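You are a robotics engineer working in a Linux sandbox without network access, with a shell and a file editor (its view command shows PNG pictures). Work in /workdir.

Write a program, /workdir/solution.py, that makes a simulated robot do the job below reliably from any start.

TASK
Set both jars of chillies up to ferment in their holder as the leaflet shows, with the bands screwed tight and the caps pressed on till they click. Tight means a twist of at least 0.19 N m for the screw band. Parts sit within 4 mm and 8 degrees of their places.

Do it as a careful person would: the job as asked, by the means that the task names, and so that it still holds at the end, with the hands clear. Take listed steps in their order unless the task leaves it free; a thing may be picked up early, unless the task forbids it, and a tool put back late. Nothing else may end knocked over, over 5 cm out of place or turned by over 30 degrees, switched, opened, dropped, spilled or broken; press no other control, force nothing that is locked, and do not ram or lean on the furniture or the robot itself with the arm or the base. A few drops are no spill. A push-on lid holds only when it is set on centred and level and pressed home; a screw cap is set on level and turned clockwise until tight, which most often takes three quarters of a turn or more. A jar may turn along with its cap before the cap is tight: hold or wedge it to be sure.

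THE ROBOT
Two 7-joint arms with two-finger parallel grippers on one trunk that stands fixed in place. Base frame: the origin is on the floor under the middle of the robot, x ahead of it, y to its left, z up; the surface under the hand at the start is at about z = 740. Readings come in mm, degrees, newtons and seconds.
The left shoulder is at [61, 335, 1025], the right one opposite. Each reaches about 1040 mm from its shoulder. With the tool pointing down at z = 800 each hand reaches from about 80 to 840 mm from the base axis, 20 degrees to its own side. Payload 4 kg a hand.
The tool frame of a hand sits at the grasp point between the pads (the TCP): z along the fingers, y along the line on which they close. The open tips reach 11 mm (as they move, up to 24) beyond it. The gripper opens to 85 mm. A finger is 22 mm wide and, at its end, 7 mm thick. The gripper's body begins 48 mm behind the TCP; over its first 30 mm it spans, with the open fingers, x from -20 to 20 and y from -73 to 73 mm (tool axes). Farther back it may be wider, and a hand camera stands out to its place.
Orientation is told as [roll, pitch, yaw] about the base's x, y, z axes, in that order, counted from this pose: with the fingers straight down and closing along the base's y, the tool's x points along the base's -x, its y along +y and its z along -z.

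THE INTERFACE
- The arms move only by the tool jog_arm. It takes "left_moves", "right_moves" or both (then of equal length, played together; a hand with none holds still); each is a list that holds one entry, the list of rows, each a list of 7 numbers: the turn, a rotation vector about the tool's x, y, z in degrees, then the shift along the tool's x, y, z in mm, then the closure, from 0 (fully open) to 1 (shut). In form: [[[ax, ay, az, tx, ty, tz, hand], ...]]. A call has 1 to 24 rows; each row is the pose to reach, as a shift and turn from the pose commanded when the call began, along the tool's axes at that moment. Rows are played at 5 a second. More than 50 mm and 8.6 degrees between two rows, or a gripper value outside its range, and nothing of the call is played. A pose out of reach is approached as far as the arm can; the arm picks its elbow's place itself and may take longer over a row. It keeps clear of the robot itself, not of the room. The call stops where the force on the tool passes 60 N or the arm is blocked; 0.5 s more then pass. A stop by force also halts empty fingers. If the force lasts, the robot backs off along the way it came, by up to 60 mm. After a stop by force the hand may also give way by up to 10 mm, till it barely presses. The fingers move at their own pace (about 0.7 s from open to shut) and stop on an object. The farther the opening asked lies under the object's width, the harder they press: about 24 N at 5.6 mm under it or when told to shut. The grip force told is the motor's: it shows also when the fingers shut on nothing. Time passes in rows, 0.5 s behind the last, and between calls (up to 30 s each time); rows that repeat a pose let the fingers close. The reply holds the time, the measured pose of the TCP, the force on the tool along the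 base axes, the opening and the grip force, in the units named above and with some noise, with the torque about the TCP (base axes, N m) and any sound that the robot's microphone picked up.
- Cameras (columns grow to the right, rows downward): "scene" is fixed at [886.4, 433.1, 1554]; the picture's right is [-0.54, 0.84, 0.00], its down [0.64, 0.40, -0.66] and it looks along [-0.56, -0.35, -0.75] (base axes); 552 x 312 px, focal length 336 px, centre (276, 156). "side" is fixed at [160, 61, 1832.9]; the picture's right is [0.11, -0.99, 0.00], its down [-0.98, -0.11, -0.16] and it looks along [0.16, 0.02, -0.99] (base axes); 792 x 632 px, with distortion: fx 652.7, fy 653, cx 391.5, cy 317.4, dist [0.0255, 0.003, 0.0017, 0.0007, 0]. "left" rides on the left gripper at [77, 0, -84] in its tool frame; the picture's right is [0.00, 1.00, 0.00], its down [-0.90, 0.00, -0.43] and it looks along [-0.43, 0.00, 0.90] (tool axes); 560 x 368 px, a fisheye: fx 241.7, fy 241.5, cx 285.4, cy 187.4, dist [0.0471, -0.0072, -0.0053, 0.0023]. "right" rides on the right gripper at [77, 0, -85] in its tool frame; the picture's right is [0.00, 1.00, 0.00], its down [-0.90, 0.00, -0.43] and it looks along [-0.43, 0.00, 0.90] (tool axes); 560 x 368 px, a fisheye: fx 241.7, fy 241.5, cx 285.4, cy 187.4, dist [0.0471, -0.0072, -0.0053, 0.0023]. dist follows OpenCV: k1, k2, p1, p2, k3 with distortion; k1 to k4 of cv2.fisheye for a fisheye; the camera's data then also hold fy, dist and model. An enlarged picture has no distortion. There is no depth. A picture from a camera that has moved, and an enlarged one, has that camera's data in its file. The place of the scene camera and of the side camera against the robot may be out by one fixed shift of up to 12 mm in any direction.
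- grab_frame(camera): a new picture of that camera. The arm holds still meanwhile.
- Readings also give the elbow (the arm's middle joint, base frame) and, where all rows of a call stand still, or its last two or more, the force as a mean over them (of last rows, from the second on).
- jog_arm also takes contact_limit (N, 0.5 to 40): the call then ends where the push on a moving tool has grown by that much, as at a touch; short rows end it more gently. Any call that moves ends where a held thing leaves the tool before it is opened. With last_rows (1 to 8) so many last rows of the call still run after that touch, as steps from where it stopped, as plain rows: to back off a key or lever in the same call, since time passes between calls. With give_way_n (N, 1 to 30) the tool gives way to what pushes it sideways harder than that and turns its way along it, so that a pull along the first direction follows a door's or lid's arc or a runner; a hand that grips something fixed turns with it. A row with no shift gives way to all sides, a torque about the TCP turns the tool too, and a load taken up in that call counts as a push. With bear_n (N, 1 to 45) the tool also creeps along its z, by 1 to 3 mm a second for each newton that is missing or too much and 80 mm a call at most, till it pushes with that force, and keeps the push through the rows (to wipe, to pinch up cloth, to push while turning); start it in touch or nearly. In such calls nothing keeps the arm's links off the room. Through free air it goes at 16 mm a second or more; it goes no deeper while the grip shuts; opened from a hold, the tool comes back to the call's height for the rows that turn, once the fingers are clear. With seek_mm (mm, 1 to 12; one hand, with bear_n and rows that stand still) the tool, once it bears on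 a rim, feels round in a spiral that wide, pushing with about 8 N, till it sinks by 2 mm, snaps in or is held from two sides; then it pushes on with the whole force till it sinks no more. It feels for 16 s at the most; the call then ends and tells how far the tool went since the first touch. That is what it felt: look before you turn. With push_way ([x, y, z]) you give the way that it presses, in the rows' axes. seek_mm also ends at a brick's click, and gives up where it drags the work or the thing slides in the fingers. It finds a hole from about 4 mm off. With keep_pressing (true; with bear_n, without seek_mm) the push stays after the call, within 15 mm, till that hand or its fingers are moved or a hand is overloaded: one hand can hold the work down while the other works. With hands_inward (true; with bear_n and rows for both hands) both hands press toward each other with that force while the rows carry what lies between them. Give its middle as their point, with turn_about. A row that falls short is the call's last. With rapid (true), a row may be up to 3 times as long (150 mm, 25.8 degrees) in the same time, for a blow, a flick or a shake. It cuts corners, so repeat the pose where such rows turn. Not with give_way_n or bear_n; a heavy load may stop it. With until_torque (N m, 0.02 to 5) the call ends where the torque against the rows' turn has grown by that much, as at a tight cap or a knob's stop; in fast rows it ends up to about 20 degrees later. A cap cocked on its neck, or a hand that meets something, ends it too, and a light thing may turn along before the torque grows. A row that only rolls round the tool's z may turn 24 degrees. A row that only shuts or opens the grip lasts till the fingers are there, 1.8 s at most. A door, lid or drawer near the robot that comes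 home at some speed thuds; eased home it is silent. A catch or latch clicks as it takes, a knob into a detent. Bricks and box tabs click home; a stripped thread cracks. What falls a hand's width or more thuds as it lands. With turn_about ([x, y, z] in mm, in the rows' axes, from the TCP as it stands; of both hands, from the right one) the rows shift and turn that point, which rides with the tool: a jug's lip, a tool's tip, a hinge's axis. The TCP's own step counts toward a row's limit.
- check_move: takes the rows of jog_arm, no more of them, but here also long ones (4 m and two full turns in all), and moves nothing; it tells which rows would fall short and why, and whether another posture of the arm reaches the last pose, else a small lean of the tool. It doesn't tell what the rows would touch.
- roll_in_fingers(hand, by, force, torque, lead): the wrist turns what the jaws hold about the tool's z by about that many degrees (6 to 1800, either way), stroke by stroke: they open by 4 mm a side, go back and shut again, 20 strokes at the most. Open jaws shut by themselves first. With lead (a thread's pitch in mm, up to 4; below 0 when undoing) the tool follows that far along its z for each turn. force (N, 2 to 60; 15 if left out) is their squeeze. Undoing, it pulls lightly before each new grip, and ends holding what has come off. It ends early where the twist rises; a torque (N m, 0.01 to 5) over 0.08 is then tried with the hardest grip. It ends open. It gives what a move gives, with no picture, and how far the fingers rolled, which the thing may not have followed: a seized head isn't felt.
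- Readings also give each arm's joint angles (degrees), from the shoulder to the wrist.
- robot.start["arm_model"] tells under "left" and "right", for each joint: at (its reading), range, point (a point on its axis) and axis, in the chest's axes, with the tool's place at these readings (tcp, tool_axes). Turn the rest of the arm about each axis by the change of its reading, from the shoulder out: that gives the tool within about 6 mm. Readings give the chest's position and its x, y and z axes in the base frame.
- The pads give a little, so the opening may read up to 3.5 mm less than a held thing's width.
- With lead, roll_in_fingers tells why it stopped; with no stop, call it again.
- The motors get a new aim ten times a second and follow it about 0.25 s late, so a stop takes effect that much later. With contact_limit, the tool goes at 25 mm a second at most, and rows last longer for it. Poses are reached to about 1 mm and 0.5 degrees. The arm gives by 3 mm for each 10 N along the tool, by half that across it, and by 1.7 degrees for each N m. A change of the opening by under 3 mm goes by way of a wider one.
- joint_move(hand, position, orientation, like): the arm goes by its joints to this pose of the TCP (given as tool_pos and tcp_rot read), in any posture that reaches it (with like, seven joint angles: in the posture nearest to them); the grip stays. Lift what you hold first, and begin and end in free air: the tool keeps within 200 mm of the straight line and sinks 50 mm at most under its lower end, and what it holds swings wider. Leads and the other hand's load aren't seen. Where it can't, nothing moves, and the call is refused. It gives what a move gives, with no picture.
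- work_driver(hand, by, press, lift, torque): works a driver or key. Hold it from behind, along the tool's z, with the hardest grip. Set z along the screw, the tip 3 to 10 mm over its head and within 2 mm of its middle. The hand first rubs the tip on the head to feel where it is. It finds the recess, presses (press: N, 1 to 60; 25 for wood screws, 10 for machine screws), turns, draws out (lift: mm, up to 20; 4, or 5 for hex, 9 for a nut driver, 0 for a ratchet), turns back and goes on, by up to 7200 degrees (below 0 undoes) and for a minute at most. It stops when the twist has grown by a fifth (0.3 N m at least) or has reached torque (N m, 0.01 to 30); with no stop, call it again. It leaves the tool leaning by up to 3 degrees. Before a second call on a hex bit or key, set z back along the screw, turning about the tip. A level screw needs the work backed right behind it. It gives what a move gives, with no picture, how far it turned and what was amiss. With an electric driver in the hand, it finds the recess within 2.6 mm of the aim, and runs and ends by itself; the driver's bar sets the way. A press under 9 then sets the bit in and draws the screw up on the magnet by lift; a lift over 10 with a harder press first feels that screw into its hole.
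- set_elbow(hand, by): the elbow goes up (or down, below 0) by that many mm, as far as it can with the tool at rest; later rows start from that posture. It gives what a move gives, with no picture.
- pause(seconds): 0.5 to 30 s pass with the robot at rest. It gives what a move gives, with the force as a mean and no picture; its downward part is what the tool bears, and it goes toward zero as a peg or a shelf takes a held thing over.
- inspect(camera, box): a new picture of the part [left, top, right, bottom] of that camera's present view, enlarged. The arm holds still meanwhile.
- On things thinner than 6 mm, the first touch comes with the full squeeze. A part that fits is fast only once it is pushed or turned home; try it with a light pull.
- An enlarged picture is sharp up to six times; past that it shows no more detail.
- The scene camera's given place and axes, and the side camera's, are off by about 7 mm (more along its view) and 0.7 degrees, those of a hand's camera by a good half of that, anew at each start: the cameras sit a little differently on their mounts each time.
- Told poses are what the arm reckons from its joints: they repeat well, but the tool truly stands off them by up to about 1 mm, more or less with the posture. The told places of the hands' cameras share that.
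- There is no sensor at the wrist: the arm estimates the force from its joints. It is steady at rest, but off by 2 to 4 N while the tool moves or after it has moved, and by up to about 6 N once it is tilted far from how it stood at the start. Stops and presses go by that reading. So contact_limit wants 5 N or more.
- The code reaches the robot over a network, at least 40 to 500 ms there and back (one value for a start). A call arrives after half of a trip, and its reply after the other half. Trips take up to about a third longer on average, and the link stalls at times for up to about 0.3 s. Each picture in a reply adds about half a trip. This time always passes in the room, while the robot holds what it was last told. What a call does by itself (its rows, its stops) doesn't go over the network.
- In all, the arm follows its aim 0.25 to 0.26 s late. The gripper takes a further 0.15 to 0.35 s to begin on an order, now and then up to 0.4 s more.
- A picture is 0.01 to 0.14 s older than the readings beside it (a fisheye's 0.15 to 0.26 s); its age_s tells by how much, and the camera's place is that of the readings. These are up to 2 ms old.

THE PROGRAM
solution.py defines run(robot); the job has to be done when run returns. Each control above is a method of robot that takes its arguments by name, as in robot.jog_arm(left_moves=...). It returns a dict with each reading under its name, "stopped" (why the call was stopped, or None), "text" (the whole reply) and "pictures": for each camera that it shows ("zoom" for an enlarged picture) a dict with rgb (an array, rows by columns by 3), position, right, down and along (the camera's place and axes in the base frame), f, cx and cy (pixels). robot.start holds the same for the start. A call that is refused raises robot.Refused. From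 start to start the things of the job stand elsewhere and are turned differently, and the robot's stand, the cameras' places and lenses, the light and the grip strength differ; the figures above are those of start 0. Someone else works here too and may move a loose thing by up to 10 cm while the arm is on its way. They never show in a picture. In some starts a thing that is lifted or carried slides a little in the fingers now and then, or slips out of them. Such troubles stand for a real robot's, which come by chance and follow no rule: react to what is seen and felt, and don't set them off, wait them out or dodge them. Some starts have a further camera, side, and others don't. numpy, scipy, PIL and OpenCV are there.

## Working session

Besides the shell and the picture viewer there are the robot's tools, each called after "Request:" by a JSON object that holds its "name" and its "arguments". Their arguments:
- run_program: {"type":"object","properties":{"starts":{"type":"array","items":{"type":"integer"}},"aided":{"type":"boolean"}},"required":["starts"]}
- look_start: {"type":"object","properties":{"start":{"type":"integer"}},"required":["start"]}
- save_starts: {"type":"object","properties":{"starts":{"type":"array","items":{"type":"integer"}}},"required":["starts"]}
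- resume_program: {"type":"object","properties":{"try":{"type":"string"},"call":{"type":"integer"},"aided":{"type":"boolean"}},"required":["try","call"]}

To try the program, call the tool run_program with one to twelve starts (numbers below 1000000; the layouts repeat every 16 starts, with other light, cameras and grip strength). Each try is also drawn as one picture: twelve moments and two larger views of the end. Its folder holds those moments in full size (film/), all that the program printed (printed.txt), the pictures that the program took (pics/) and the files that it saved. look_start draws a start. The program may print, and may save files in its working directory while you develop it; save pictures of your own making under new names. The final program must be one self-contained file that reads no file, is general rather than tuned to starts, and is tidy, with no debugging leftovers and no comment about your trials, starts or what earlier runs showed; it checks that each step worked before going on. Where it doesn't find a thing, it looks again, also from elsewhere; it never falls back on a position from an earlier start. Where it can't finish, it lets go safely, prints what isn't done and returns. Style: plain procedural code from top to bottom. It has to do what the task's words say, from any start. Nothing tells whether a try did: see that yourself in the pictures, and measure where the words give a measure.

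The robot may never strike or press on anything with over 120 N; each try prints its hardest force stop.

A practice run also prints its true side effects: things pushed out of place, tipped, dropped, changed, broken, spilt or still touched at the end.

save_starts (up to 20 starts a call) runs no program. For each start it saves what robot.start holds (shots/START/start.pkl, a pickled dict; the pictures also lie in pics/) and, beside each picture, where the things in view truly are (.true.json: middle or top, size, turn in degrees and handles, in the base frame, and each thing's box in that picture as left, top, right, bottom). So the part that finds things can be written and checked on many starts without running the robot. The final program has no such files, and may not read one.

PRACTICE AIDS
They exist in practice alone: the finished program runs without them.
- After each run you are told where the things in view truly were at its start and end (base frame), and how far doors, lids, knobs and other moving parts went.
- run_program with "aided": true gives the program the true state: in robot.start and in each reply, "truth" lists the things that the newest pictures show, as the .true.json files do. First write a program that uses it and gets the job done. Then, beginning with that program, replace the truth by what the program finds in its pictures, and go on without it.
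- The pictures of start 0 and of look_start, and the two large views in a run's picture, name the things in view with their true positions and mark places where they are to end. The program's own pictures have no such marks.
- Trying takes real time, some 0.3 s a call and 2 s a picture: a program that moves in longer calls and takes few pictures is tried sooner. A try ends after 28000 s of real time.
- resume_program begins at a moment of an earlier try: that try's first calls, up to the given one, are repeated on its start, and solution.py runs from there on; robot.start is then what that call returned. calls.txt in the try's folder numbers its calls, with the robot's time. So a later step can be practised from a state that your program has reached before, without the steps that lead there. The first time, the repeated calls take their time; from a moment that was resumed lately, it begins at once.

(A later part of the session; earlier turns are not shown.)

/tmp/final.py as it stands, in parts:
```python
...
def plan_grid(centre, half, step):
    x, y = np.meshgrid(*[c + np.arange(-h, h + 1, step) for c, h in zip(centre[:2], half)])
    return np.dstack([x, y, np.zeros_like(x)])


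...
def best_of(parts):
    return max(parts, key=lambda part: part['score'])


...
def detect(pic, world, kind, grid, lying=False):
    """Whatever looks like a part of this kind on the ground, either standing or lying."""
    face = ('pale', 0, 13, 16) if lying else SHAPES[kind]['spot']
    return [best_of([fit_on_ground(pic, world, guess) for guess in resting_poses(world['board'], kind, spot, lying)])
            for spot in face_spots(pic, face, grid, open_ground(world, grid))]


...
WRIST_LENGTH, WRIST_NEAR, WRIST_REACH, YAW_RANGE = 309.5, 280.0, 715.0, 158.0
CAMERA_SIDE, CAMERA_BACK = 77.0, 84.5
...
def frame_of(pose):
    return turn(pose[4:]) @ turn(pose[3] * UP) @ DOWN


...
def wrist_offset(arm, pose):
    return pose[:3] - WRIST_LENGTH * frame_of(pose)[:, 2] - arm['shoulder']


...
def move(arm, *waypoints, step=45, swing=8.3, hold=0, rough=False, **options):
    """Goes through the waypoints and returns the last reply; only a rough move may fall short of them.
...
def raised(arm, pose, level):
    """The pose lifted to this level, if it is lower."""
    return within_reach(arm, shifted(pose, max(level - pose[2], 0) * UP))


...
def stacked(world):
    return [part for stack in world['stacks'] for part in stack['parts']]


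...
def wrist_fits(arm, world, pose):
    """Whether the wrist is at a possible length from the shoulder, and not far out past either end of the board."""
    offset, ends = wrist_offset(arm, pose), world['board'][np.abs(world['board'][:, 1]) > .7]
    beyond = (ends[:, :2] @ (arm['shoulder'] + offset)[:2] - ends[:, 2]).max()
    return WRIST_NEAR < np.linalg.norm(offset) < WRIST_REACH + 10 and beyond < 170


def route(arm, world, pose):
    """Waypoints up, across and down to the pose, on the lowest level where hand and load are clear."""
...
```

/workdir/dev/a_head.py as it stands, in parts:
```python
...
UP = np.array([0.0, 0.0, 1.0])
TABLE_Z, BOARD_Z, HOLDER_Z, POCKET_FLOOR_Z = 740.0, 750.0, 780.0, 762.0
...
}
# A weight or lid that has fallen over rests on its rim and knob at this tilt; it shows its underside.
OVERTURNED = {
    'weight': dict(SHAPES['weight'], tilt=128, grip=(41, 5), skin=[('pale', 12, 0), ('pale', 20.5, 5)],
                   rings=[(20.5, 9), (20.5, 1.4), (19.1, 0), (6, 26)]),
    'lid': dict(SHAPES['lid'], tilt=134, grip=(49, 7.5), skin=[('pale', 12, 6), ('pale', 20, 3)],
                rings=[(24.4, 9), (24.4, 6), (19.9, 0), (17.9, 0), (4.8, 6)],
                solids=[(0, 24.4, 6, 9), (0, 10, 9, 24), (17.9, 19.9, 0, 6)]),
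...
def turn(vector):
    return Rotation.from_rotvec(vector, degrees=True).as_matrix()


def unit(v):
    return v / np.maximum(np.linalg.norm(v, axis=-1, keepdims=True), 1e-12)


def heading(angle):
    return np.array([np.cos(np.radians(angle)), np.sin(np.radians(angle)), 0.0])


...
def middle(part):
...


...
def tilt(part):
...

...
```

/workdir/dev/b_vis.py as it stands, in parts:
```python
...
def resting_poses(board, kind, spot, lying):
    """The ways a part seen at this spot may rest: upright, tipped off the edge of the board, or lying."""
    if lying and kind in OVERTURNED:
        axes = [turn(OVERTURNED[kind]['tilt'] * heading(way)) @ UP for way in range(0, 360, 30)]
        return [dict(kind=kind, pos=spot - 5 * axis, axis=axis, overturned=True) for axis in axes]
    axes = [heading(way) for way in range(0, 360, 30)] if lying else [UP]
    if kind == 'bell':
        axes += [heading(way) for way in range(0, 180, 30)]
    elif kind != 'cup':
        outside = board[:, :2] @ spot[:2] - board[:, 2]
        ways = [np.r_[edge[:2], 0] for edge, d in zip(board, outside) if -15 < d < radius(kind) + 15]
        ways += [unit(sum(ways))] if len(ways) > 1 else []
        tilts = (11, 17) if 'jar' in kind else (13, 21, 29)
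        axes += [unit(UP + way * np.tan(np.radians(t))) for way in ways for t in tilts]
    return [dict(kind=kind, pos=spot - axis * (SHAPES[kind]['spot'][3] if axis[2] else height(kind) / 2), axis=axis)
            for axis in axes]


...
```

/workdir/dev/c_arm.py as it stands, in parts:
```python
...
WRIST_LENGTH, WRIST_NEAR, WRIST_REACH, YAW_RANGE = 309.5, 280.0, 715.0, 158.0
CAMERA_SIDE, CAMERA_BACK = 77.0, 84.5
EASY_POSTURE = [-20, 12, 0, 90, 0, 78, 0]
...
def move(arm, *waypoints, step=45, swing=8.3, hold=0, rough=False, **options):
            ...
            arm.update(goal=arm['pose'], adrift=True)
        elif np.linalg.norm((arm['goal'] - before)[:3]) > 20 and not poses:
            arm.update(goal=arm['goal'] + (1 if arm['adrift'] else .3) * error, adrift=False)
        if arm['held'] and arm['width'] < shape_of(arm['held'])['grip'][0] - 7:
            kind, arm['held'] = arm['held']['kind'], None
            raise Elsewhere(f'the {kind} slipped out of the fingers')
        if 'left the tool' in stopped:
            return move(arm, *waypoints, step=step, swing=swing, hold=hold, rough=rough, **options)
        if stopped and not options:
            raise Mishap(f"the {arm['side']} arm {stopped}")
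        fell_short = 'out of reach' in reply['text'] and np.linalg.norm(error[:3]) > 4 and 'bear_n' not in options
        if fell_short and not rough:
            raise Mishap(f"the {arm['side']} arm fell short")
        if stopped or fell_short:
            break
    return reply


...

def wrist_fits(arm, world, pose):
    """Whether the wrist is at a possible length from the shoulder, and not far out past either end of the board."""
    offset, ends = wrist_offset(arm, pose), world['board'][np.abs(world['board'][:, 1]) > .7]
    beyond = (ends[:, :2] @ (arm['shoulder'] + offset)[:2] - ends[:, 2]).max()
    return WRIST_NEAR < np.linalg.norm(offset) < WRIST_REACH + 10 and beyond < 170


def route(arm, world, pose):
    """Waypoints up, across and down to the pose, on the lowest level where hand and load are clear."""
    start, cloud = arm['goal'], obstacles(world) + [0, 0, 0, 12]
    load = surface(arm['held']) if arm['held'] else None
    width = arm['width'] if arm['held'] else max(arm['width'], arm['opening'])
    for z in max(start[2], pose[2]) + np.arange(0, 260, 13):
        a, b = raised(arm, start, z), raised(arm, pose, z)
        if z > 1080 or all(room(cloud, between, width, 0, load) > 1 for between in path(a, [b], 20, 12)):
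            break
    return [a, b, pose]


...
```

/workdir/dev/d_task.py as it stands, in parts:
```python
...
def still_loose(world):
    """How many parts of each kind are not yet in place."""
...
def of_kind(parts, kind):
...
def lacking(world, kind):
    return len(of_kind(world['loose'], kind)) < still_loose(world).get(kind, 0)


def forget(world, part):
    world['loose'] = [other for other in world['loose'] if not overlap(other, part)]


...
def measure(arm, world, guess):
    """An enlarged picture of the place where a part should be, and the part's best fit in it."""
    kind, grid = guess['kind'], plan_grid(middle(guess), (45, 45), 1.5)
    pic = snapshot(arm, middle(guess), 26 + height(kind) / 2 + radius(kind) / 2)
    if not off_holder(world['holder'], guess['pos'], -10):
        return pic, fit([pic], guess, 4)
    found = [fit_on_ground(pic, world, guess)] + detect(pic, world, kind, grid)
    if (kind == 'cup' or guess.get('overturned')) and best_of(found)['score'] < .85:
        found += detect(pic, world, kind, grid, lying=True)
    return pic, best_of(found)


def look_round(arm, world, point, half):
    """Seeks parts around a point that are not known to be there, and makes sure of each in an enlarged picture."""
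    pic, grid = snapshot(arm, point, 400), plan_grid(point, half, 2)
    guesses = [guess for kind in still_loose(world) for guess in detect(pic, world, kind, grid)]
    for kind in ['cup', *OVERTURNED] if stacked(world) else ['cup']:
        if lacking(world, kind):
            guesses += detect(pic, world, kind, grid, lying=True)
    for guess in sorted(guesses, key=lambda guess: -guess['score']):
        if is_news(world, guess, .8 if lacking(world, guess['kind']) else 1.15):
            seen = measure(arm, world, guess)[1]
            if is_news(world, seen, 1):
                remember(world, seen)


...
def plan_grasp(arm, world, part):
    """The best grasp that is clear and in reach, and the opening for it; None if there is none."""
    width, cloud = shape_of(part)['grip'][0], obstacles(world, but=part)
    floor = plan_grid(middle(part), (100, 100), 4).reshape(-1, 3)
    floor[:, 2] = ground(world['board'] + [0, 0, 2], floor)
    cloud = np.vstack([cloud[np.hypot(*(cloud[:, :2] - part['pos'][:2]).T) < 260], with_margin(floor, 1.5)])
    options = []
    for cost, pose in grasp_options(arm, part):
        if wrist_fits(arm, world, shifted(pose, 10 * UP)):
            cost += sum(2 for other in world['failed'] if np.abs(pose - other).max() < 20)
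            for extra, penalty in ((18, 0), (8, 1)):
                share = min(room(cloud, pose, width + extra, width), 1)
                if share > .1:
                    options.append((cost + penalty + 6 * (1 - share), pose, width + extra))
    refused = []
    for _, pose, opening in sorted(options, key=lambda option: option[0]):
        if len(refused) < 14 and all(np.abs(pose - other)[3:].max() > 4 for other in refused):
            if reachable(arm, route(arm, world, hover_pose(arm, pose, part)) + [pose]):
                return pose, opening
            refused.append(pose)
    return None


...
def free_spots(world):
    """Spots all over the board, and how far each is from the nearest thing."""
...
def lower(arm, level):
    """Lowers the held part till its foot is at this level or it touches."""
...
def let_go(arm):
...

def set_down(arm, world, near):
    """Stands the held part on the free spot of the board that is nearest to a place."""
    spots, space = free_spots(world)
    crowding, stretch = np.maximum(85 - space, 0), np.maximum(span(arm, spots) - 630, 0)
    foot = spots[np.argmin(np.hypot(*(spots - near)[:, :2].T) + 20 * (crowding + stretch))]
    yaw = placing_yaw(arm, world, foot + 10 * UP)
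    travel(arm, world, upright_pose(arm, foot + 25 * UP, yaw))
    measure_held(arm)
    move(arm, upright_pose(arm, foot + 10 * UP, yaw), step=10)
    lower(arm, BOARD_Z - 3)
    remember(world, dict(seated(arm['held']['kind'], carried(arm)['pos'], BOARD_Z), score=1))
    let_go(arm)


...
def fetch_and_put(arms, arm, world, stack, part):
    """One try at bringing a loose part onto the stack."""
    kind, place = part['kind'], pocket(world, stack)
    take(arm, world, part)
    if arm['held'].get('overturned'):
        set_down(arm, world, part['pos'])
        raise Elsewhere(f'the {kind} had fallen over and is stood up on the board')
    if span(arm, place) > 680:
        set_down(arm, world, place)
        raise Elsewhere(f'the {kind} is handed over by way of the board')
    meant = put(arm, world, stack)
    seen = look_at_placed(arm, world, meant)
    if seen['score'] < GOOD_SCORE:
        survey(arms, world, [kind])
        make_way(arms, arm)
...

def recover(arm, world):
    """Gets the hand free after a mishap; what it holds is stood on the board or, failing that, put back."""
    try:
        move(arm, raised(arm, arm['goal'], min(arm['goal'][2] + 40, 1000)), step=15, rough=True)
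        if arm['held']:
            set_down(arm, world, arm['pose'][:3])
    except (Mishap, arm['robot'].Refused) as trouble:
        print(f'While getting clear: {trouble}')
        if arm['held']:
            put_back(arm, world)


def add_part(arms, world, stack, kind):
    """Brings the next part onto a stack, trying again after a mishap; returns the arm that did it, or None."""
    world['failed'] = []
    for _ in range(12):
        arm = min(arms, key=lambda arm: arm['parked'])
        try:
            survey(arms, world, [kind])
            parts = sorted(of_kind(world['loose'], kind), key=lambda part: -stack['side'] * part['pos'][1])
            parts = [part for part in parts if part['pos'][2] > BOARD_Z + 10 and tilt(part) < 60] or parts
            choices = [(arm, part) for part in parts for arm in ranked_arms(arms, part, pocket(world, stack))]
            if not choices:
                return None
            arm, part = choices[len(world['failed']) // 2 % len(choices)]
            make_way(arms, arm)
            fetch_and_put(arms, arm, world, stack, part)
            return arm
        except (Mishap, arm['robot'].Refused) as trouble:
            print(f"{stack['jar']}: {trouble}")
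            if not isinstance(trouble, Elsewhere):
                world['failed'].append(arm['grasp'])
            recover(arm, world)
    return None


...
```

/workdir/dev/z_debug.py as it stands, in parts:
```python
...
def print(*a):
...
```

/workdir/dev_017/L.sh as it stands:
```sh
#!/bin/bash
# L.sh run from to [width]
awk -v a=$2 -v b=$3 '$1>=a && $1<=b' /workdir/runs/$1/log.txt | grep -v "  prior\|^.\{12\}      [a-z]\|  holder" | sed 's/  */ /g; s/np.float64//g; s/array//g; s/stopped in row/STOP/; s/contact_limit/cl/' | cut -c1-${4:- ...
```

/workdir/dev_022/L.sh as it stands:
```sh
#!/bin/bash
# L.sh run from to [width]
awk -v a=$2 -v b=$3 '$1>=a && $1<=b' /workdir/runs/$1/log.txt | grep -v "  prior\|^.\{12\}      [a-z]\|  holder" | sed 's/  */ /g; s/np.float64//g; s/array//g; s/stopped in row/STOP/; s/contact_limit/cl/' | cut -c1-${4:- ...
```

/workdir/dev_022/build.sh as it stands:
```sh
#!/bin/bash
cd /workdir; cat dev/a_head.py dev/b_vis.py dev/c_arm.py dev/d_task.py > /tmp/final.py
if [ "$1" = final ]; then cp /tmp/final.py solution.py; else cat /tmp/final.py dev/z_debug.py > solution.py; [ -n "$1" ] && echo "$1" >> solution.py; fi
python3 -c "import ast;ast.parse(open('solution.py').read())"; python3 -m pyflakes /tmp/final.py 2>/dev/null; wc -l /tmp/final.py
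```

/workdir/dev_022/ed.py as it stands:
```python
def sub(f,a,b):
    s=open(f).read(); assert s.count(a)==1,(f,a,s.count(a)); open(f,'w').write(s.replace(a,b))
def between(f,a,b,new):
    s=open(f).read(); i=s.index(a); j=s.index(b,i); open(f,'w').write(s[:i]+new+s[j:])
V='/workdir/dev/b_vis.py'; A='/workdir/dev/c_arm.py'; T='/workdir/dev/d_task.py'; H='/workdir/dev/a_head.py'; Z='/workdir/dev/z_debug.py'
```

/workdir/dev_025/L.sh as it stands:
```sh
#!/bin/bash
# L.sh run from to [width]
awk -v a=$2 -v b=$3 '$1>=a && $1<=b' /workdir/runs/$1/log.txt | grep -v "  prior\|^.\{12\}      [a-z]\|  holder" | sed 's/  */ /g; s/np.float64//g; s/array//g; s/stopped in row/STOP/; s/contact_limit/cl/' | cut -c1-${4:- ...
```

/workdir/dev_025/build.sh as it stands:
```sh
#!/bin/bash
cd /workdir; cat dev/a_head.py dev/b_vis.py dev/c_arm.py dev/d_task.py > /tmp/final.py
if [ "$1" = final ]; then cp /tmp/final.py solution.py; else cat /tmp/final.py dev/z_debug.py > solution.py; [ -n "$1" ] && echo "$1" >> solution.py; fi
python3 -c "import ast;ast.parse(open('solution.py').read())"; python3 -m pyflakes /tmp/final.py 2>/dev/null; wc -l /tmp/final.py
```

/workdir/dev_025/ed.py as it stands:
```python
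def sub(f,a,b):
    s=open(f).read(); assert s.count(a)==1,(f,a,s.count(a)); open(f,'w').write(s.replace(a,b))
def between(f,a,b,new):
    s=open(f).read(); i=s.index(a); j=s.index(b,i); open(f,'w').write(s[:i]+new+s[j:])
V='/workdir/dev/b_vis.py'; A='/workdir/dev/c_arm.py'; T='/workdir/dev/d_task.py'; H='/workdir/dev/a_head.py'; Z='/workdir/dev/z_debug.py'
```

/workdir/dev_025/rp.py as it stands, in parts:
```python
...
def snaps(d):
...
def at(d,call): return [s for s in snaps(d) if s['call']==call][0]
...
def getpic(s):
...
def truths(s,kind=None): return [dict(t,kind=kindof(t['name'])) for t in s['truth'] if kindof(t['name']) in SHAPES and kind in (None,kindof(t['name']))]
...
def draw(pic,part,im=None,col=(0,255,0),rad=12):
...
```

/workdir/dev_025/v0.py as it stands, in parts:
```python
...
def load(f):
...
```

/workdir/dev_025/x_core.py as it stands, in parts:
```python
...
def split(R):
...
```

```bash
cd /workdir; cat > /tmp/el2.py <<'E'
exec(open('/workdir/dev/rp.py').read())
rows=pickle.load(open('/tmp/el.pkl','rb'))
L=[];
for r in rows:
    sh=np.array([61,335*r[2],1025.]); e=np.array(r[5]); w=r[6]
    L.append((np.linalg.norm(e-sh),np.linalg.norm(e-w)))
print(np.median(L,0),np.std(L,0))
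a,b=np.median(L,0)
def pred(sh,p):
    o=p[:3]-WRIST_LENGTH*frame_of(p)[:,2]-sh; d=np.linalg.norm(o); u=o/d
    al=(a*a-b*b+d*d)/(2*d); rad=np.sqrt(max(a*a-al*al,0)); back=-frame_of(p)[:,2]
    return sh+al*u+rad*unit(back-(back@u)*u)
out=[]
for r in rows:
    sh=np.array([61,335*r[2],1025.]); p=r[3]
    if np.linalg.norm(p[4:])>12:
        q=pred(sh,p); out.append((r[0],r[1],r[2],r[2]*(r[5][1]-q[1]),q,r[5],p,r[4]))
print(len(out)); d=np.array([o[3] for o in out]); print(np.percentile(d,[0,5,25,50,75,95,100]))
out.sort(key=lambda o:-o[3]); seen={}
for o in out:
    if seen.get(o[0],0)>=2: continue
    seen[o[0]]=seen.get(o[0],0)+1
    print(o[0],o[1],o[2],int(o[3]),o[4].astype(int),o[5],o[6][:6].astype(int),o[7])
    if len(seen)>7: break
print('largest outward')
out.sort(key=lambda o:-o[2]*o[5][1]); seen={}
for o in out:
    if seen.get(o[0],0)>=1: continue
    seen[o[0]]=seen.get(o[0],0)+1
    print(o[0],o[1],o[2],int(o[3]),o[4].astype(int),o[5],o[6][:6].astype(int),o[7])
    if len(seen)>12: break
for d in ('029_start144','029_start167','029_start149','022_start138','022_start130'):
    arms,world=pickle.load(open(sorted(glob.glob('/workdir/runs/'+d+'/state_*.pkl'))[0],'rb')); print(d,world['holder'],world['board'].round(2).tolist())
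E
python3 /tmp/el2.py
```

```text
[421.21 314.41] [1.07 1.06]
475
[-171.44 -109.42  -29.14   24.37   70.04  122.01  179.23]
027_start167 124 1 179 [ 195   65 1319] [397, 245, 1262] [ 511   13  825 -335    9  -19] [16, 56, -56, 91, 72, 70, 60]
027_start167 121 1 177 [ 189   73 1329] [392, 251, 1272] [ 512   13  847 -335    9  -19] [15, 55, -58, 90, 71, 72, 62]
024_start113 191 -1 171 [ 179 -104 1356] [366, -276, 1308] [512 -41 892 -28  -9 -18] [12, 48, -57, 91, 64, 72, 66]
024_start113 192 -1 171 [ 179 -104 1356] [366, -276, 1308] [512 -41 892 -28  -9 -18] [12, 48, -57, 91, 64, 72, 66]
024_start129 421 1 148 [ 197  206 1402] [329, 355, 1348] [ 514   66  948 -370   -2  -14] [-3, 41, -63, 93, 51, 64, 118]
024_start129 422 1 148 [ 197  206 1402] [328, 355, 1348] [ 514   66  948 -370   -2  -14] [-3, 40, -63, 93, 51, 64, 118]
024_start136 423 -1 135 [ 162 -161 1395] [309, -297, 1363] [463 -43 946 -25  -5 -12] [9, 37, -55, 92, 46, 69, 79]
024_start136 422 -1 134 [ 163 -162 1395] [311, -297, 1361] [464 -43 947 -25  -5 -12] [9, 38, -55, 91, 46, 70, 80]
029_start167 122 1 118 [ 190   62 1319] [314, 181, 1325] [ 511   13  825 -335    9  -20] [32, 45, -24, 93, 51, 50, 71]
029_start167 119 1 117 [ 175   78 1338] [301, 196, 1343] [ 510   12  868 -335    9  -20] [30, 41, -26, 91, 48, 55, 76]
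022_start130 169 -1 110 [ 235 -166 1369] [341, -277, 1334] [513   4 891  16   4 -12] [12, 43, -46, 88, 45, 55, 125]
022_start130 170 -1 110 [ 235 -166 1369] [341, -277, 1334] [513   4 891  16   4 -12] [12, 43, -46, 88, 45, 55, 125]
029_start149 148 1 110 [ 435  194 1156] [449, 305, 1184] [ 678  444  817 -255   39   10] [4, 68, -6, 47, 42, 86, 56]
029_start149 146 1 108 [ 441  195 1139] [455, 304, 1167] [ 678  445  786 -255   39   10] [4, 70, -6, 47, 42, 83, 55]
022_start135 117 1 104 [ 197   59 1313] [307, 164, 1323] [ 514   10  829 -334   11  -18] [35, 45, -19, 88, 43, 53, 78]
largest outward
029_start149 151 1 3 [ 155  729 1138] [145, 733, 1109] [ 622  481  854 -230  -44  -42] [-77, 79, -69, 91, 10, 34, 88]
029_start167 410 -1 -34 [ 206 -730 1026] [252, -696, 1102] [ 557 -311  776 -114   64  -28] [-61, 80, -44, 100, -37, 39, 142]
029_start144 158 1 -7 [ 315  626 1192] [313, 619, 1197] [ 522  262  876 -226  -54   11] [-48, 66, -56, 85, -2, 66, 54]
022_start130 118 1 78 [ 350  507 1277] [319, 586, 1235] [ 548  457  785 -242  -17    8] [-44, 61, -43, 77, 24, 66, 64]
029_start163 156 1 6 [ 378  562 1181] [375, 569, 1168] [ 612  378  805 -105  -38   10] [-36, 71, -40, 56, 3, 81, -62]
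022_start138 393 1 -95 [344 643 976] [385, 548, 1179] [ 521   78  945 -271  -90    1] [-33, 69, -42, 100, -59, 60, 149]
024_start140 136 1 13 [ 365  478 1278] [362, 492, 1270] [ 573  406  786 -242  -16    7] [-27, 55, -21, 76, 3, 62, 74]
022_start140 129 1 1 [ 368  476 1275] [365, 478, 1274] [ 572  406  786 -242  -16    8] [-25, 54, -16, 77, -1, 62, 77]
027_start163 114 1 55 [ 450  395 1173] [441, 451, 1157] [ 662  444  808 -179   -1   17] [-17, 72, -31, 32, 30, 96, -1]
027_start172 149 1 -83 [ 357  484 1283] [381, 401, 1287] [ 576  413  808 -241  -17    7] [-12, 51, 11, 75, -23, 69, 92]
024_start129 155 -1 74 [ 216 -325 1416] [232, -400, 1403] [ 309 -282  858 -180    0   15] [-20, 27, -37, 123, 15, 51, -27]
024_start113 175 -1 70 [ 216 -325 1416] [230, -396, 1404] [ 309 -283  858 -180    0   15] [-19, 26, -36, 123, 14, 51, -26]
022_start131 108 1 -1 [ 455  393 1161] [457, 392, 1150] [ 680  444  873 -178    0   16] [-8, 72, 13, 14, -10, 110, 10]
029_start144 [468.11  60.65   0.45] [[-0.01, 1.0, 434.75], [-1.0, -0.0, -262.51], [-0.0, -1.0, 318.69], [1.0, 0.0, 578.08]]
029_start167 [519.82 -40.59   0.01] [[-1.0, 0.0, -312.02], [0.0, -1.0, 419.89], [1.0, -0.0, 624.73], [0.01, 1.0, 341.28]]
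029_start149 [569.44 159.98  -0.08] [[-1.0, 0.0, -362.44], [-0.0, -1.0, 219.02], [1.0, -0.0, 676.44], [0.0, 1.0, 538.98]]
022_start138 [518.74   9.76  -1.07] [[-0.01, 1.0, 384.65], [-1.0, -0.0, -313.39], [0.0, -1.0, 366.38], [1.0, 0.0, 627.03]]
022_start130 [520.4   60.71   0.16] [[-1.0, 0.0, -312.52], [0.01, -1.0, 321.27], [1.0, 0.0, 626.52], [0.0, 1.0, 439.83]]
```

View /workdir/start0/pics/000_scene.png

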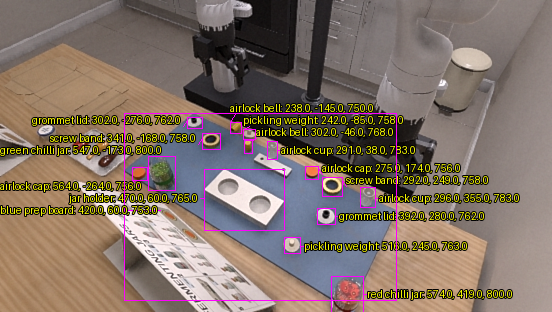

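```bash
cd /workdir; cat > /tmp/cs.py <<'E'
import re,glob,collections,numpy as np
D=collections.defaultdict(list)
for f in glob.glob('runs/02[2-8]*/log.txt')+glob.glob('runs/01[6-9]*/log.txt'):
    for l in open(f):
        m=re.search(r'^\s*(\d+).*CLOSE (.*?) \[.*tilt ([\d.]+) score ([\d.]+)',l)
        if m: D[m[2]].append((float(m[4]),float(m[3]),f.split('/')[1],m[1]))
for k,v in D.items():
    v.sort(); print(k,len(v),np.percentile([x[0] for x in v],[1,5,25,50]).round(2),v[:5])
E
python3 /tmp/cs.py; cat >> /tmp/el2.py <<'E'
print()
def pred2(sh,p,k):
    o=p[:3]-WRIST_LENGTH*frame_of(p)[:,2]-sh; d=np.linalg.norm(o); u=o/d
    al=(a*a-b*b+d*d)/(2*d); rad=np.sqrt(max(a*a-al*al,0)); back=-frame_of(p)[:,2]+k*UP
    return sh+al*u+rad*unit(back-(back@u)*u)
for k in (0,.15,.3,.5):
    d=[]
    for r in rows:
        sh=np.array([61,335*r[2],1025.]); p=r[3]
        if np.linalg.norm(p[4:])>12:
            q=pred2(sh,p,k)
            if max(r[2]*q[1],r[2]*r[5][1])>480: d.append(r[2]*(r[5][1]-q[1]))
    print(k,len(d),np.percentile(d,[0,5,25,50,75,95,100]))
E
python3 /tmp/el2.py | tail -4
```

```text
green jar 52 [0.6  0.67 0.74 0.83] [(0.59, 0.3, '016_start113', '71'), (0.6, 0.2, '024_start113', '82'), (0.66, 0.3, '022_start129', '289'), (0.67, 0.0, '022_start135', '79'), (0.67, 0.1, '022_start129', '94')]
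red jar 51 [0.46 0.56 0.66 0.72] [(0.42, 0.3, '022_start141', '92'), (0.51, 1.8, '016_start126', '91'), (0.55, 0.7, '024_start142', '109'), (0.56, 15.1, '016_start115', '91'), (0.6, 0.1, '022_start129', '875')]
weight 81 [0.91 0.93 0.94 0.96] [(0.91, 0.2, '016_start123', '119'), (0.91, 0.2, '023_start129', '62'), (0.92, 0.1, '016_start115', '110'), (0.92, 0.3, '024_start113', '148'), (0.93, 0.1, '016_start113', '142')]
lid 73 [0.94 0.96 0.97 0.98] [(0.93, 0.2, '022_start138', '170'), (0.94, 15.3, '022_start141', '192'), (0.95, 0.2, '016_start127', '160'), (0.95, 25.9, '016_start114', '170'), (0.96, 0.1, '024_start143', '170')]
band 71 [0.91 0.96 0.98 0.98] [(0.88, 0.5, '024_start148', '222'), (0.92, 0.6, '016_start116', '206'), (0.93, 0.3, '027_start167', '224'), (0.96, 0.1, '016_start122', '210'), (0.97, 0.1, '016_start112', '265')]
cup 75 [0.79 0.89 0.98 0.99] [(0.78, 92.9, '016_start124', '542'), (0.8, 92.3, '024_start140', '338'), (0.88, 91.0, '022_start140', '448'), (0.88, 92.3, '027_start172', '443'), (0.89, 91.6, '027_start172', '376')]
bell 82 [0.67 0.77 0.89 0.96] [(0.58, 1.7, '016_start119', '369'), (0.69, 90.0, '024_start144', '369'), (0.74, 89.4, '022_start138', '378'), (0.75, 91.8, '016_start112', '410'), (0.77, 0.2, '024_start148', '365')]
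cap 77 [0.88 0.94 0.98 1.  ] [(0.86, 23.1, '016_start115', '519'), (0.88, 22.8, '016_start115', '515'), (0.89, 0.8, '022_start130', '374'), (0.92, 0.9, '016_start114', '399'), (0.95, 0.8, '016_start114', '424')]
0 46 [-171.44 -167.38  -92.79  -40.72    6.53   77.74   78.3 ]
0.15 38 [-155.96 -124.86  -69.24  -20.82   18.68   84.44   84.87]
0.3 35 [-110.69  -88.27  -51.43   21.     27.52   89.51   89.91]
0.5 35 [-101.18  -70.93  -34.18   28.23   37.76   94.66   95.04]
```

```bash
cd /workdir; cat > /tmp/e.py <<'E'
exec(open('/workdir/dev/ed.py').read())
sub(H,"# A weight or lid that has fallen over rests on its rim and knob at this tilt; it shows its underside.","# A weight or lid that has fallen over rests on its rim at one of these tilts, and shows its underside.")
sub(H,"tilt=128, grip=(41, 5), skin=[('pale', 12, 0), ('pale', 20.5, 5)],","tilts=(128, 90), grip=(41, 5), skin=[('pale', 12, 0), ('pale', 20.5, 5)],")
sub(H,"tilt=134,","tilts=(134,),")
sub(V,"axes = [turn(OVERTURNED[kind]['tilt'] * heading(way)) @ UP for way in range(0, 360, 30)]","axes = [turn(t * heading(way)) @ UP for t in OVERTURNED[kind]['tilts'] for way in range(0, 360, 30)]")
sub(T,"""    if (kind == 'cup' or guess.get('overturned')) and best_of(found)['score'] < .85:
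""","""    if may_lie(world, kind) and best_of(found)['score'] < .85:
""")
sub(T,"""    for kind in ['cup', *OVERTURNED] if stacked(world) else ['cup']:
        if lacking(world, kind):
""","""    for kind in still_loose(world):
        if may_lie(world, kind) and lacking(world, kind):
""")
sub(T,"""def forget(world, part):""","""def may_lie(world, kind):
    \"\"\"Whether a part of this kind is to be sought on its side too; weights and lids lie so only after a fall.\"\"\"
    return kind == 'cup' or kind in OVERTURNED and bool(stacked(world))


def forget(world, part):""")
sub(T,"return len(of_kind(world['loose'], kind)) < still_loose(world).get(kind, 0)","return len(of_kind(world['loose'], kind)) < still_loose(world).get(kind, 0)")
sub(A,"CAMERA_SIDE, CAMERA_BACK = 77.0, 84.5","UPPER_ARM, FOREARM, CAMERA_SIDE, CAMERA_BACK = 421.0, 314.5, 77.0, 84.5")
between(A,"def wrist_fits(","def route(",'''def elbow_offset(arm, pose):
    """Where the elbow goes for this pose: the arm swings towards the plane that holds the hand's axis."""
    offset, back = wrist_offset(arm, pose), .15 * UP - frame_of(pose)[:, 2]
    length, way = np.linalg.norm(offset), unit(offset)
    along = np.clip((UPPER_ARM ** 2 - FOREARM ** 2 + length ** 2) / (2 * length), -UPPER_ARM, UPPER_ARM)
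    return along * way + np.sqrt(UPPER_ARM ** 2 - along ** 2) * unit(back - (back @ way) * way)


def arm_fits(arm, world, pose):
    """Whether the wrist is at a possible length from the shoulder, and no joint far past either end of the board."""
    ends = world['board'][np.abs(world['board'][:, 1]) > .7]
    wrist, elbow = wrist_offset(arm, pose), elbow_offset(arm, pose)
    wrist_out, elbow_out = ((ends[:, :2] @ (arm['shoulder'] + at)[:2] - ends[:, 2]).max() for at in (wrist, elbow))
    return WRIST_NEAR < np.linalg.norm(wrist) < WRIST_REACH + 10 and wrist_out < 170 and elbow_out < 130


''')
s=open(T).read().replace('wrist_fits(','arm_fits('); open(T,'w').write(s)
sub(A,"""        if stopped and not options:
            raise Mishap""","""        if stopped and not options:
            passed = [before] + batch[:np.argmin([np.abs(pose - arm['pose']).sum() for pose in batch])]
            move(arm, passed[-3:][0], rough=True, contact_limit=30)
            raise Mishap""")
between(T,"def recover(","def add_part(",'''def recover(arm, world):
    """Gets the hand free after a mishap; what it holds is stood on the board, put back, or let down where it is."""
    for way_out in (set_down, put_back, set_down):
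        try:
            move(arm, raised(arm, arm['goal'], min(arm['goal'][2] + 40, 1000)), step=15, rough=True)
            if arm['held']:
                way_out(arm, world)
            return
        except (Mishap, arm['robot'].Refused) as trouble:
            print(f'While getting clear: {trouble}')
    if arm['held']:
        lower(arm, TABLE_Z)
        let_go(arm)


''')
sub(T,'''def set_down(arm, world, near):
    """Stands the held part on the free spot of the board that is nearest to a place."""
    spots, space = free_spots(world)
''','''def set_down(arm, world, near=None):
    """Stands the held part on the free spot of the board that is nearest to a place, or else to the hand."""
    (spots, space), near = free_spots(world), arm['pose'][:3] if near is None else near
''')
sub(T,"        set_down(arm, world, part['pos'])\n","        set_down(arm, world)\n")
E
python3 /tmp/e.py; dev/build.sh; dev/L.sh 029_start167 171 262 200 | grep -v " mv "
```

```text
1621 /tmp/final.py
 171 287.6 ===== red jar weight
 172 287.6 grasp (([ 385.6, 131.4, 778.2, -165. , -5.2, 19.3, 0. ]), 32) cpu 0.1
 174 289.9 MEAS weight 1.00 tilt 110 -> e 0.95 c 1.00 weight [386.8 131.9 750.7] tilt 0.5 score 0.95 | err [-0.2 0. 0.7] tilt 0 yaw 163.0
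 175 289.9 loose 12 of 12 cpu 1.2
 175 289.9 CLOSE weight [386.8 131.9 750.7] tilt 0.5 score 0.95 | err [-0.2 0. 0.7] tilt 0 yaw 163.0 cpu 1.3
 176 289.9 grasp (([ 386.8, 131.9, 789.9, -165. , 0. , -0. , 0. ]), 32) cpu 0.3
 178 294.2 MEAS weight 0.95 tilt 0 -> e 0.97 c 1.00 weight [386.6 132.2 750.4] tilt 0.3 score 0.97 | err [-0.4 0.2 0.4] tilt 0 yaw 163.0
 179 294.2 loose 12 of 12 cpu 0.4
 179 294.2 CLOSE weight [386.6 132.2 750.4] tilt 0.3 score 0.97 | err [-0.4 0.2 0.4] tilt 0 yaw 163.0 cpu 0.6
 180 294.2 grasp (([ 386.6, 132.2, 789.9, -165. , 0. , -0. , 0. ]), 32) cpu 0.3
 187 305.1 HELD weight [479. 14.7 900.6] tilt 0.2 score 0.92 | err [-1. -0.4 0.6] tilt 1 yaw 148.0 tool [-0.6 -0.3 39.1] [ 0.2 -0.1]
 188 305.1 TARGET [518.5 14.4] pocket [518.5 14.4]
 191 311.1 LOWER above 0.4 foot [518.7 14.6 79.2]
 195 315.6 PLACED weight [518.8 14.5 832.6] tilt 0.3 score 0.95 | err [-1.2 -0.4 0.6] tilt 0 yaw 147.0 shift [0.3 0.1 0.6]
 195 315.6 ===== green jar weight
 198 321.2 grasp (([ 477.8, -340. , 789.9, -180. , 0. , -0. , 0. ]), 32) cpu 0.3
 200 325.5 MEAS weight 1.00 tilt 0 -> e 0.46 c 0.92 weight [ 471.1 -336.3 749.6] tilt 1.1 score 0.44 | err [-0.7 -2.2 -7.4] tilt 90 yaw -155.0
 201 325.5 loose 11 of 11 cpu 0.3
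 201 325.5 CLOSE weight [ 470.9 -336.6 749.5] tilt 2.2 score 0.40 | err [-0.7 -2.2 -7.5] tilt 90 yaw -155.0 cpu 0.4
 202 325.5 grasp (([ 470.9, -336.6, 789.9, -180. , 0. , -0. , 0. ]), 32) cpu 0.3
 209 336.4 HELD weight [476.8 -95.1 900.5] tilt 0.6 score 0.39 | err [-1.2 -5.2 -1.5] tilt 108 yaw -152.0 tool [-1.6 -0.1 43.6] [0.1 0.3]
 210 336.4 TARGET [519.6 -95.8] pocket [519.6 -95.8]
 213 343.1 LOWER above -0.2 foot [519.5 -96.4 74.1]
 217 347.9 PLACED weight [ 517.6 -100.4 832.6] tilt 3.8 score 0.59 | err [ -2.6 -12.1 -4.4] tilt 109 yaw -151.0 shift [-2. -4.5 0.6]
 217 347.9 CENTRE [ 2. 4.5 -0.6]
 226 360.4 PLACED weight [520.3 -93. 843.4] tilt 11.0 score 0.63 | err [ 1.7 -5.4 11.1] tilt 130 yaw -135.0 shift [ 0.7 2.9 11.4]
 226 360.4 PRINT green jar: the weight sits askew
 228 362.0 grasp (([ 524.2, -97.3, 885.7, -145.1, 8.1, 1.8, -0. ]), 22) cpu 0.6
 230 365.6 MEAS weight 1.00 tilt 11 -> e 0.71 c 1.00 weight [519.5 -95.9 845.6] tilt 16.2 score 0.71 | err [ 2. -7. 13.1] tilt 130 yaw -135.0
 231 365.6 loose 11 of 11 cpu 0.3
 231 365.6 CLOSE weight [519.4 -96. 846. ] tilt 17.4 score 0.66 | err [ 2.2 -7.1 13.4] tilt 130 yaw -135.0 cpu 0.4
 232 365.6 grasp (([ 524.1, -94.8, 888.2, -165.4, -0. , -0. , 0. ]), 32) cpu 0.5
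 234 369.4 MEAS weight 0.66 tilt 17 -> e 0.57 c 1.00 weight [518.9 -96.4 845. ] tilt 15.9 score 0.57 | err [ 1.1 -7. 12.5] tilt 130 yaw -135.0
 235 369.4 loose 11 of 11 cpu 0.3
 235 369.4 CLOSE weight [519. -96.3 845.5] tilt 17.1 score 0.65 | err [ 1.6 -7. 13. ] tilt 130 yaw -135.0 cpu 0.4
 236 369.4 grasp (([ 523.4, -94.7, 884.7, -160.3, 0. , -0. , 0. ]), 22) cpu 0.6
 239 374.9 PRINT green jar: the fingers met something beside the weight
 243 381.2 grasp (([ 523.4, -94.7, 884.7, -340.3, 0. , -0. , 0. ]), 22) cpu 0.4
 246 389.2 MEAS weight 1.00 tilt 17 -> e 0.47 c 1.00 weight [519.9 -95.5 847.9] tilt 11.7 score 0.47 | err [ 1.5 -7.1 15.6] tilt 130 yaw -134.0
 247 389.2 loose 11 of 11 cpu 0.3
 247 389.2 CLOSE weight [520.4 -95.5 847.2] tilt 11.6 score 0.44 | err [ 2. -7.1 14.9] tilt 130 yaw -134.0 cpu 0.3
 248 389.2 grasp (([ 523.6, -95. , 889.7, -350.1, 0. , 0. , -0. ]), 32) cpu 0.5
 253 397.8 PRINT green jar: the fingers did not close on the weight
 255 399.2 grasp (([ 526.5, -95.7, 886.6, -320.4, 1.7, 7. , -0. ]), 22) cpu 0.5
 257 402.4 MEAS weight 1.00 tilt 12 -> e 0.51 c 1.00 weight [518.1 -97.9 849.6] tilt 5.6 score 0.51 | err [-0.7 -7.6 17.6] tilt 130 yaw -131.0
 258 402.4 loose 11 of 11 cpu 0.3
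 258 402.4 CLOSE weight [518.1 -98. 849.7] tilt 5.5 score 0.51 | err [-0.7 -7.6 17.6] tilt 130 yaw -131.0 cpu 0.4
 259 402.4 grasp (([ 519.8, -98.1, 892.5, -327.5, 1.3, 0.6, -0. ]), 32) cpu 0.5
 261 405.8 MEAS weight 0.51 tilt 5 -> e 0.53 c 1.00 weight [517.4 -98.4 850.3] tilt 3.1 score 0.53 | err [-2.1 -7.9 18.3] tilt 130 yaw -131.0
 262 405.8 loose 11 of 11 cpu 0.3
 262 405.8 CLOSE weight [517.4 -98.2 850.1] tilt 2.7 score 0.52 | err [-2.1 -7.8 18.1] tilt 130 yaw -131.0 cpu 0.4
```

```bash
cd /workdir; cat > /tmp/t.py <<'E'
exec(open('/workdir/dev/rp.py').read())
ims=[]
for d in ('029_start167','029_start144','029_start149','029_start163'):
  for s in snaps(d):
    T=[t for t in truths(s) if t['kind'] in OVERTURNED and t['tilt']>60 and t['centre'][2]<790]
    if not T or not s['world'] or s['by'] not in ('measure','look_round'): continue
    pic=getpic(s); w=s['world']
    for t in T:
        c=np.array(t['centre']); 
        if s['by']=='measure' and np.hypot(*(c-s['args'][0])[:2])>30: continue
        t0=time.time(); F=detect(pic,w,t['kind'],plan_grid(c,(45,45),1.5),lying=True)
        if not F: print(d,s['call'],'none'); continue
        b=best_of(F); print(d,s['call'],s['by'],t['kind'],t['tilt'],'fit tilt %.0f score %.2f'%(tilt(b),b['score']),middle(b)-c,'%.1fs'%(time.time()-t0))
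        if s['by']=='measure': ims.append(cv2.resize(draw(pic,b),(400,400)))
cv2.imwrite('/tmp/m.png',np.hstack(ims[:4])[:,:,::-1])
E
python3 /tmp/t.py
```

```text
029_start167 156 look_round weight 90 fit tilt 93 score 0.67 [-40.41 -10.43   0.41] 0.6s
029_start167 175 look_round weight 90 fit tilt 90 score 0.75 [17.13 79.06  0.47] 2.7s
029_start167 179 none
029_start167 200 measure weight 90 fit tilt 90 score 0.85 [-0.72 -1.23  1.18] 0.7s
029_start167 201 look_round weight 90 fit tilt 90 score 0.75 [-1.69 -1.82 -0.18] 0.6s
029_start167 421 none
029_start167 437 measure lid 135 fit tilt 137 score 0.51 [-0.32 -3.05 -1.84] 0.5s
029_start167 438 look_round lid 135 fit tilt 134 score 0.86 [-1.38  0.41 -0.1 ] 0.8s
029_start167 438 none
029_start167 447 measure lid 135 fit tilt 132 score 0.55 [-0.   -0.82 -0.07] 0.5s
029_start167 448 look_round lid 135 fit tilt 137 score 0.90 [-1.5   0.32 -0.77] 0.8s
029_start167 448 none
029_start167 451 measure lid 135 fit tilt 135 score 0.94 [-2.02  0.14 -0.47] 1.0s
029_start167 452 look_round lid 135 fit tilt 135 score 0.86 [-1.08  0.34 -0.84] 0.8s
029_start167 452 none
029_start144 149 look_round weight 90 fit tilt 126 score 0.82 [33.42 20.21 -5.54] 1.2s
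029_start144 168 none
029_start144 172 none
029_start144 202 measure weight 90 fit tilt 89 score 0.73 [15.4   2.51  1.31] 0.6s
029_start144 203 look_round weight 90 fit tilt 90 score 0.75 [14.8   2.19  0.29] 0.6s
029_start144 258 look_round lid 135 fit tilt 142 score 0.80 [-8.81 85.48 -0.46] 1.0s
029_start144 279 measure lid 135 fit tilt 135 score 0.93 [-0.31 -0.22  0.41] 0.8s
029_start144 280 look_round lid 135 fit tilt 135 score 0.82 [-2.65 -0.32 -1.24] 0.7s
029_start144 281 measure lid 135 fit tilt 135 score 0.93 [-0.27 -0.12  0.32] 0.7s
029_start144 285 measure lid 135 fit tilt 135 score 0.89 [ 0.06 -0.67  0.51] 0.8s
029_start144 286 look_round lid 135 fit tilt 136 score 0.83 [ 0.01 -1.04  0.76] 0.8s
029_start149 142 none
029_start163 154 look_round weight 130 fit tilt 130 score 0.94 [10.82 57.71 -0.24] 1.2s
```

```bash
cd /workdir; cat > /tmp/t.py <<'E'
exec(open('/workdir/dev/rp.py').read())
ims=[]
for d,call,kind in (('029_start167',200,'weight'),('029_start144',202,'weight'),('029_start167',437,'lid'),('029_start167',447,'lid')):
    s=at(d,call); pic=getpic(s); w=s['world']
    F=detect(pic,w,kind,plan_grid(s['args'][0],(45,45),1.5),lying=True); b=best_of(F)
    print([round(f['score'],2) for f in F],b['edges'],b['colours'])
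    im=draw(pic,b,rad=24); im=(im*(.6+.4*pic['clear'][...,None])).astype(np.uint8); ims.append(cv2.resize(im,(450,450)))
cv2.imwrite('/tmp/m.png',np.hstack(ims[:4])[:,:,::-1])
E
python3 /tmp/t.py; dev/L.sh 029_start167 434 470 200 | grep -v " mv "; dev/L.sh 029_start144 197 225 200 | grep -v " mv "
```

```text
[np.float64(0.86)] 0.8861534595489502 1.0
[np.float64(0.73)] 0.7571977376937866 1.0
[np.float64(0.52)] 0.550058126449585 1.0
[np.float64(0.59)] 0.6234332323074341 1.0
 434 650.6 TOPPLED lid
 434 650.6 ===== red jar lid
 435 650.6 grasp (([ 460.9, 189.2, 785.8, -300. , 0. , -0. , 0. ]), 38) cpu 0.3
 437 654.6 MEAS lid 1.00 tilt 0 -> e 0.57 c 0.67 lid [464.3 191.9 751.5] tilt 1.9 score 0.47 | err [-0.1 3.8 -1.5] tilt 135 yaw -24.0
 438 654.6 loose 11 of 11 cpu 0.5
 438 654.6 CLOSE lid [464.3 191.6 752. ] tilt 3.6 score 0.47 | err [-0.5 3.6 -1. ] tilt 135 yaw -24.0 cpu 0.8
 439 654.6 grasp (([ 464.3, 191.6, 785.8, -300. , 0. , -0. , 0. ]), 38) cpu 0.3
 442 660.2 PRINT red jar: the fingers met something beside the lid
 445 662.5 grasp (([ 464.3, 191.6, 785.8, -330. , 0. , -0. , 0. ]), 38) cpu 0.3
 447 665.3 MEAS lid 1.00 tilt 4 -> e 0.64 c 0.77 lid [460.4 189.7 749.9] tilt 5.4 score 0.57 | err [-1.7 1.8 -3.2] tilt 135 yaw -23.0
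 448 665.3 loose 11 of 11 cpu 0.4
 448 665.3 CLOSE lid [460.6 189.5 749.9] tilt 7.4 score 0.60 | err [-1.9 1.9 -3.2] tilt 135 yaw -23.0 cpu 0.8
 449 665.3 grasp (([ 456.2, 190.7, 785.5, -330. , -1.9, -7.2, 0. ]), 38) cpu 0.5
 451 668.9 MEAS lid 0.60 tilt 7 -> e 0.60 c 0.68 lid [465.9 188.9 751.9] tilt 12.0 score 0.46 | err [ 2.6 1.7 -1.3] tilt 135 yaw -23.0
 452 668.9 loose 11 of 11 cpu 0.6
 452 668.9 CLOSE lid [465.9 188.8 752. ] tilt 12.0 score 0.50 | err [ 2.5 1.7 -1.3] tilt 135 yaw -23.0 cpu 1.0
 453 668.9 grasp (([ 458.9, 191.5, 787. , -336.3, -4.3, -11.2, 0. ]), 38) cpu 0.5
 461 685.4 HELD lid [482. 14.9 900.3] tilt 0.2 score 0.40 | err [-2.9 -5.1 -0.7] tilt 118 yaw 156.0 tool [ 0.5 0.1 37.3] [ 0.1 -0.2]
 462 685.4 TARGET [518.6 14.4] pocket [518.6 14.4]
 466 692.3 LOWER above 8.1 foot [519.1 13.9 99.1]
 197 317.1 PLACED weight [469.5 116.1 832.3] tilt 0.2 score 0.99 | err [0.5 0. 0.3] tilt 0 yaw -161.0 shift [-0.1 0.1 0.3]
 197 317.1 ===== green jar weight
 200 321.6 grasp (([ 450.6, -129.6, 789.9, -180. , 0. , -0. , 0. ]), 32) cpu 0.4
 202 325.9 MEAS weight 1.00 tilt 0 -> e 0.53 c 0.87 weight [ 438.9 -132.1 747.4] tilt 0.9 score 0.47 | err [-5. -2.3 -9.6] tilt 90 yaw -82.0
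 203 325.9 loose 11 of 11 cpu 0.4
 203 325.9 CLOSE weight [ 438.4 -132.1 746.5] tilt 1.0 score 0.48 | err [ -5.4 -2.2 -10.5] tilt 90 yaw -82.0 cpu 0.5
 204 325.9 grasp (([ 438.4, -132.1, 789.9, -180. , 0. , -0. , 0. ]), 32) cpu 0.4
 211 336.6 HELD weight [428.4 11.2 902.7] tilt 19.5 score 0.48 | err [ -7.3 4.5 -10. ] tilt 91 yaw -90.0 tool [-2.3 -5.3 37.5] [19. 3.1]
 212 336.6 TARGET [468.8 5.8] pocket [468.8 5.8]
 216 343.3 LOWER above 0.4 foot [468.4 5.6 84.1]
 220 348.0 PLACED weight [466.1 7.4 832.6] tilt 0.2 score 0.98 | err [-0.9 0.4 0.6] tilt 0 yaw -29.0 shift [-2.8 1.6 0.6]
 220 348.0 CENTRE [ 2.8 -1.6 -0.6]
```

View /tmp/m.png

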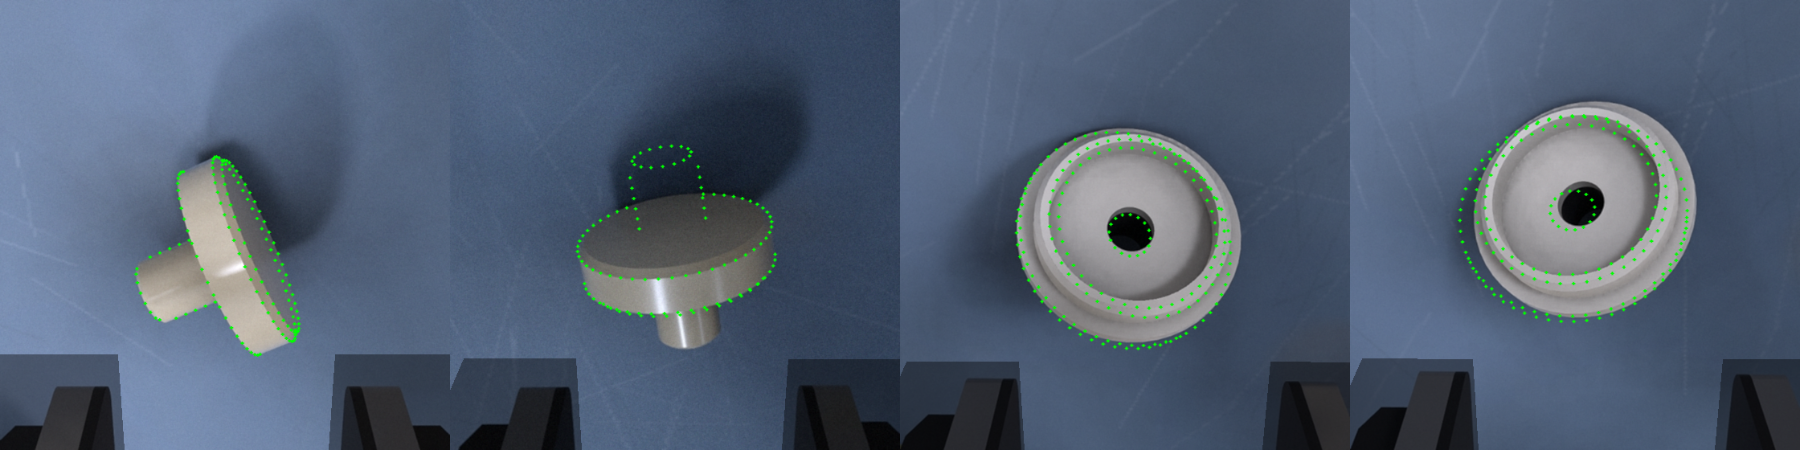

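```bash
cd /workdir; sed -i "s/for t in OVERTURNED\[kind\]\['tilts'\] for way in range(0, 360, 30)\]/for t in OVERTURNED[kind]['tilts'] for way in range(0, 360, 12)]/" dev/b_vis.py; python3 /tmp/t.py
```

```text
[np.float64(0.85)] 0.8845589756965637 1.0
[np.float64(0.72)] 0.7542518973350525 1.0
[np.float64(0.52)] 0.550058126449585 1.0
[np.float64(0.59)] 0.6234332323074341 1.0
```

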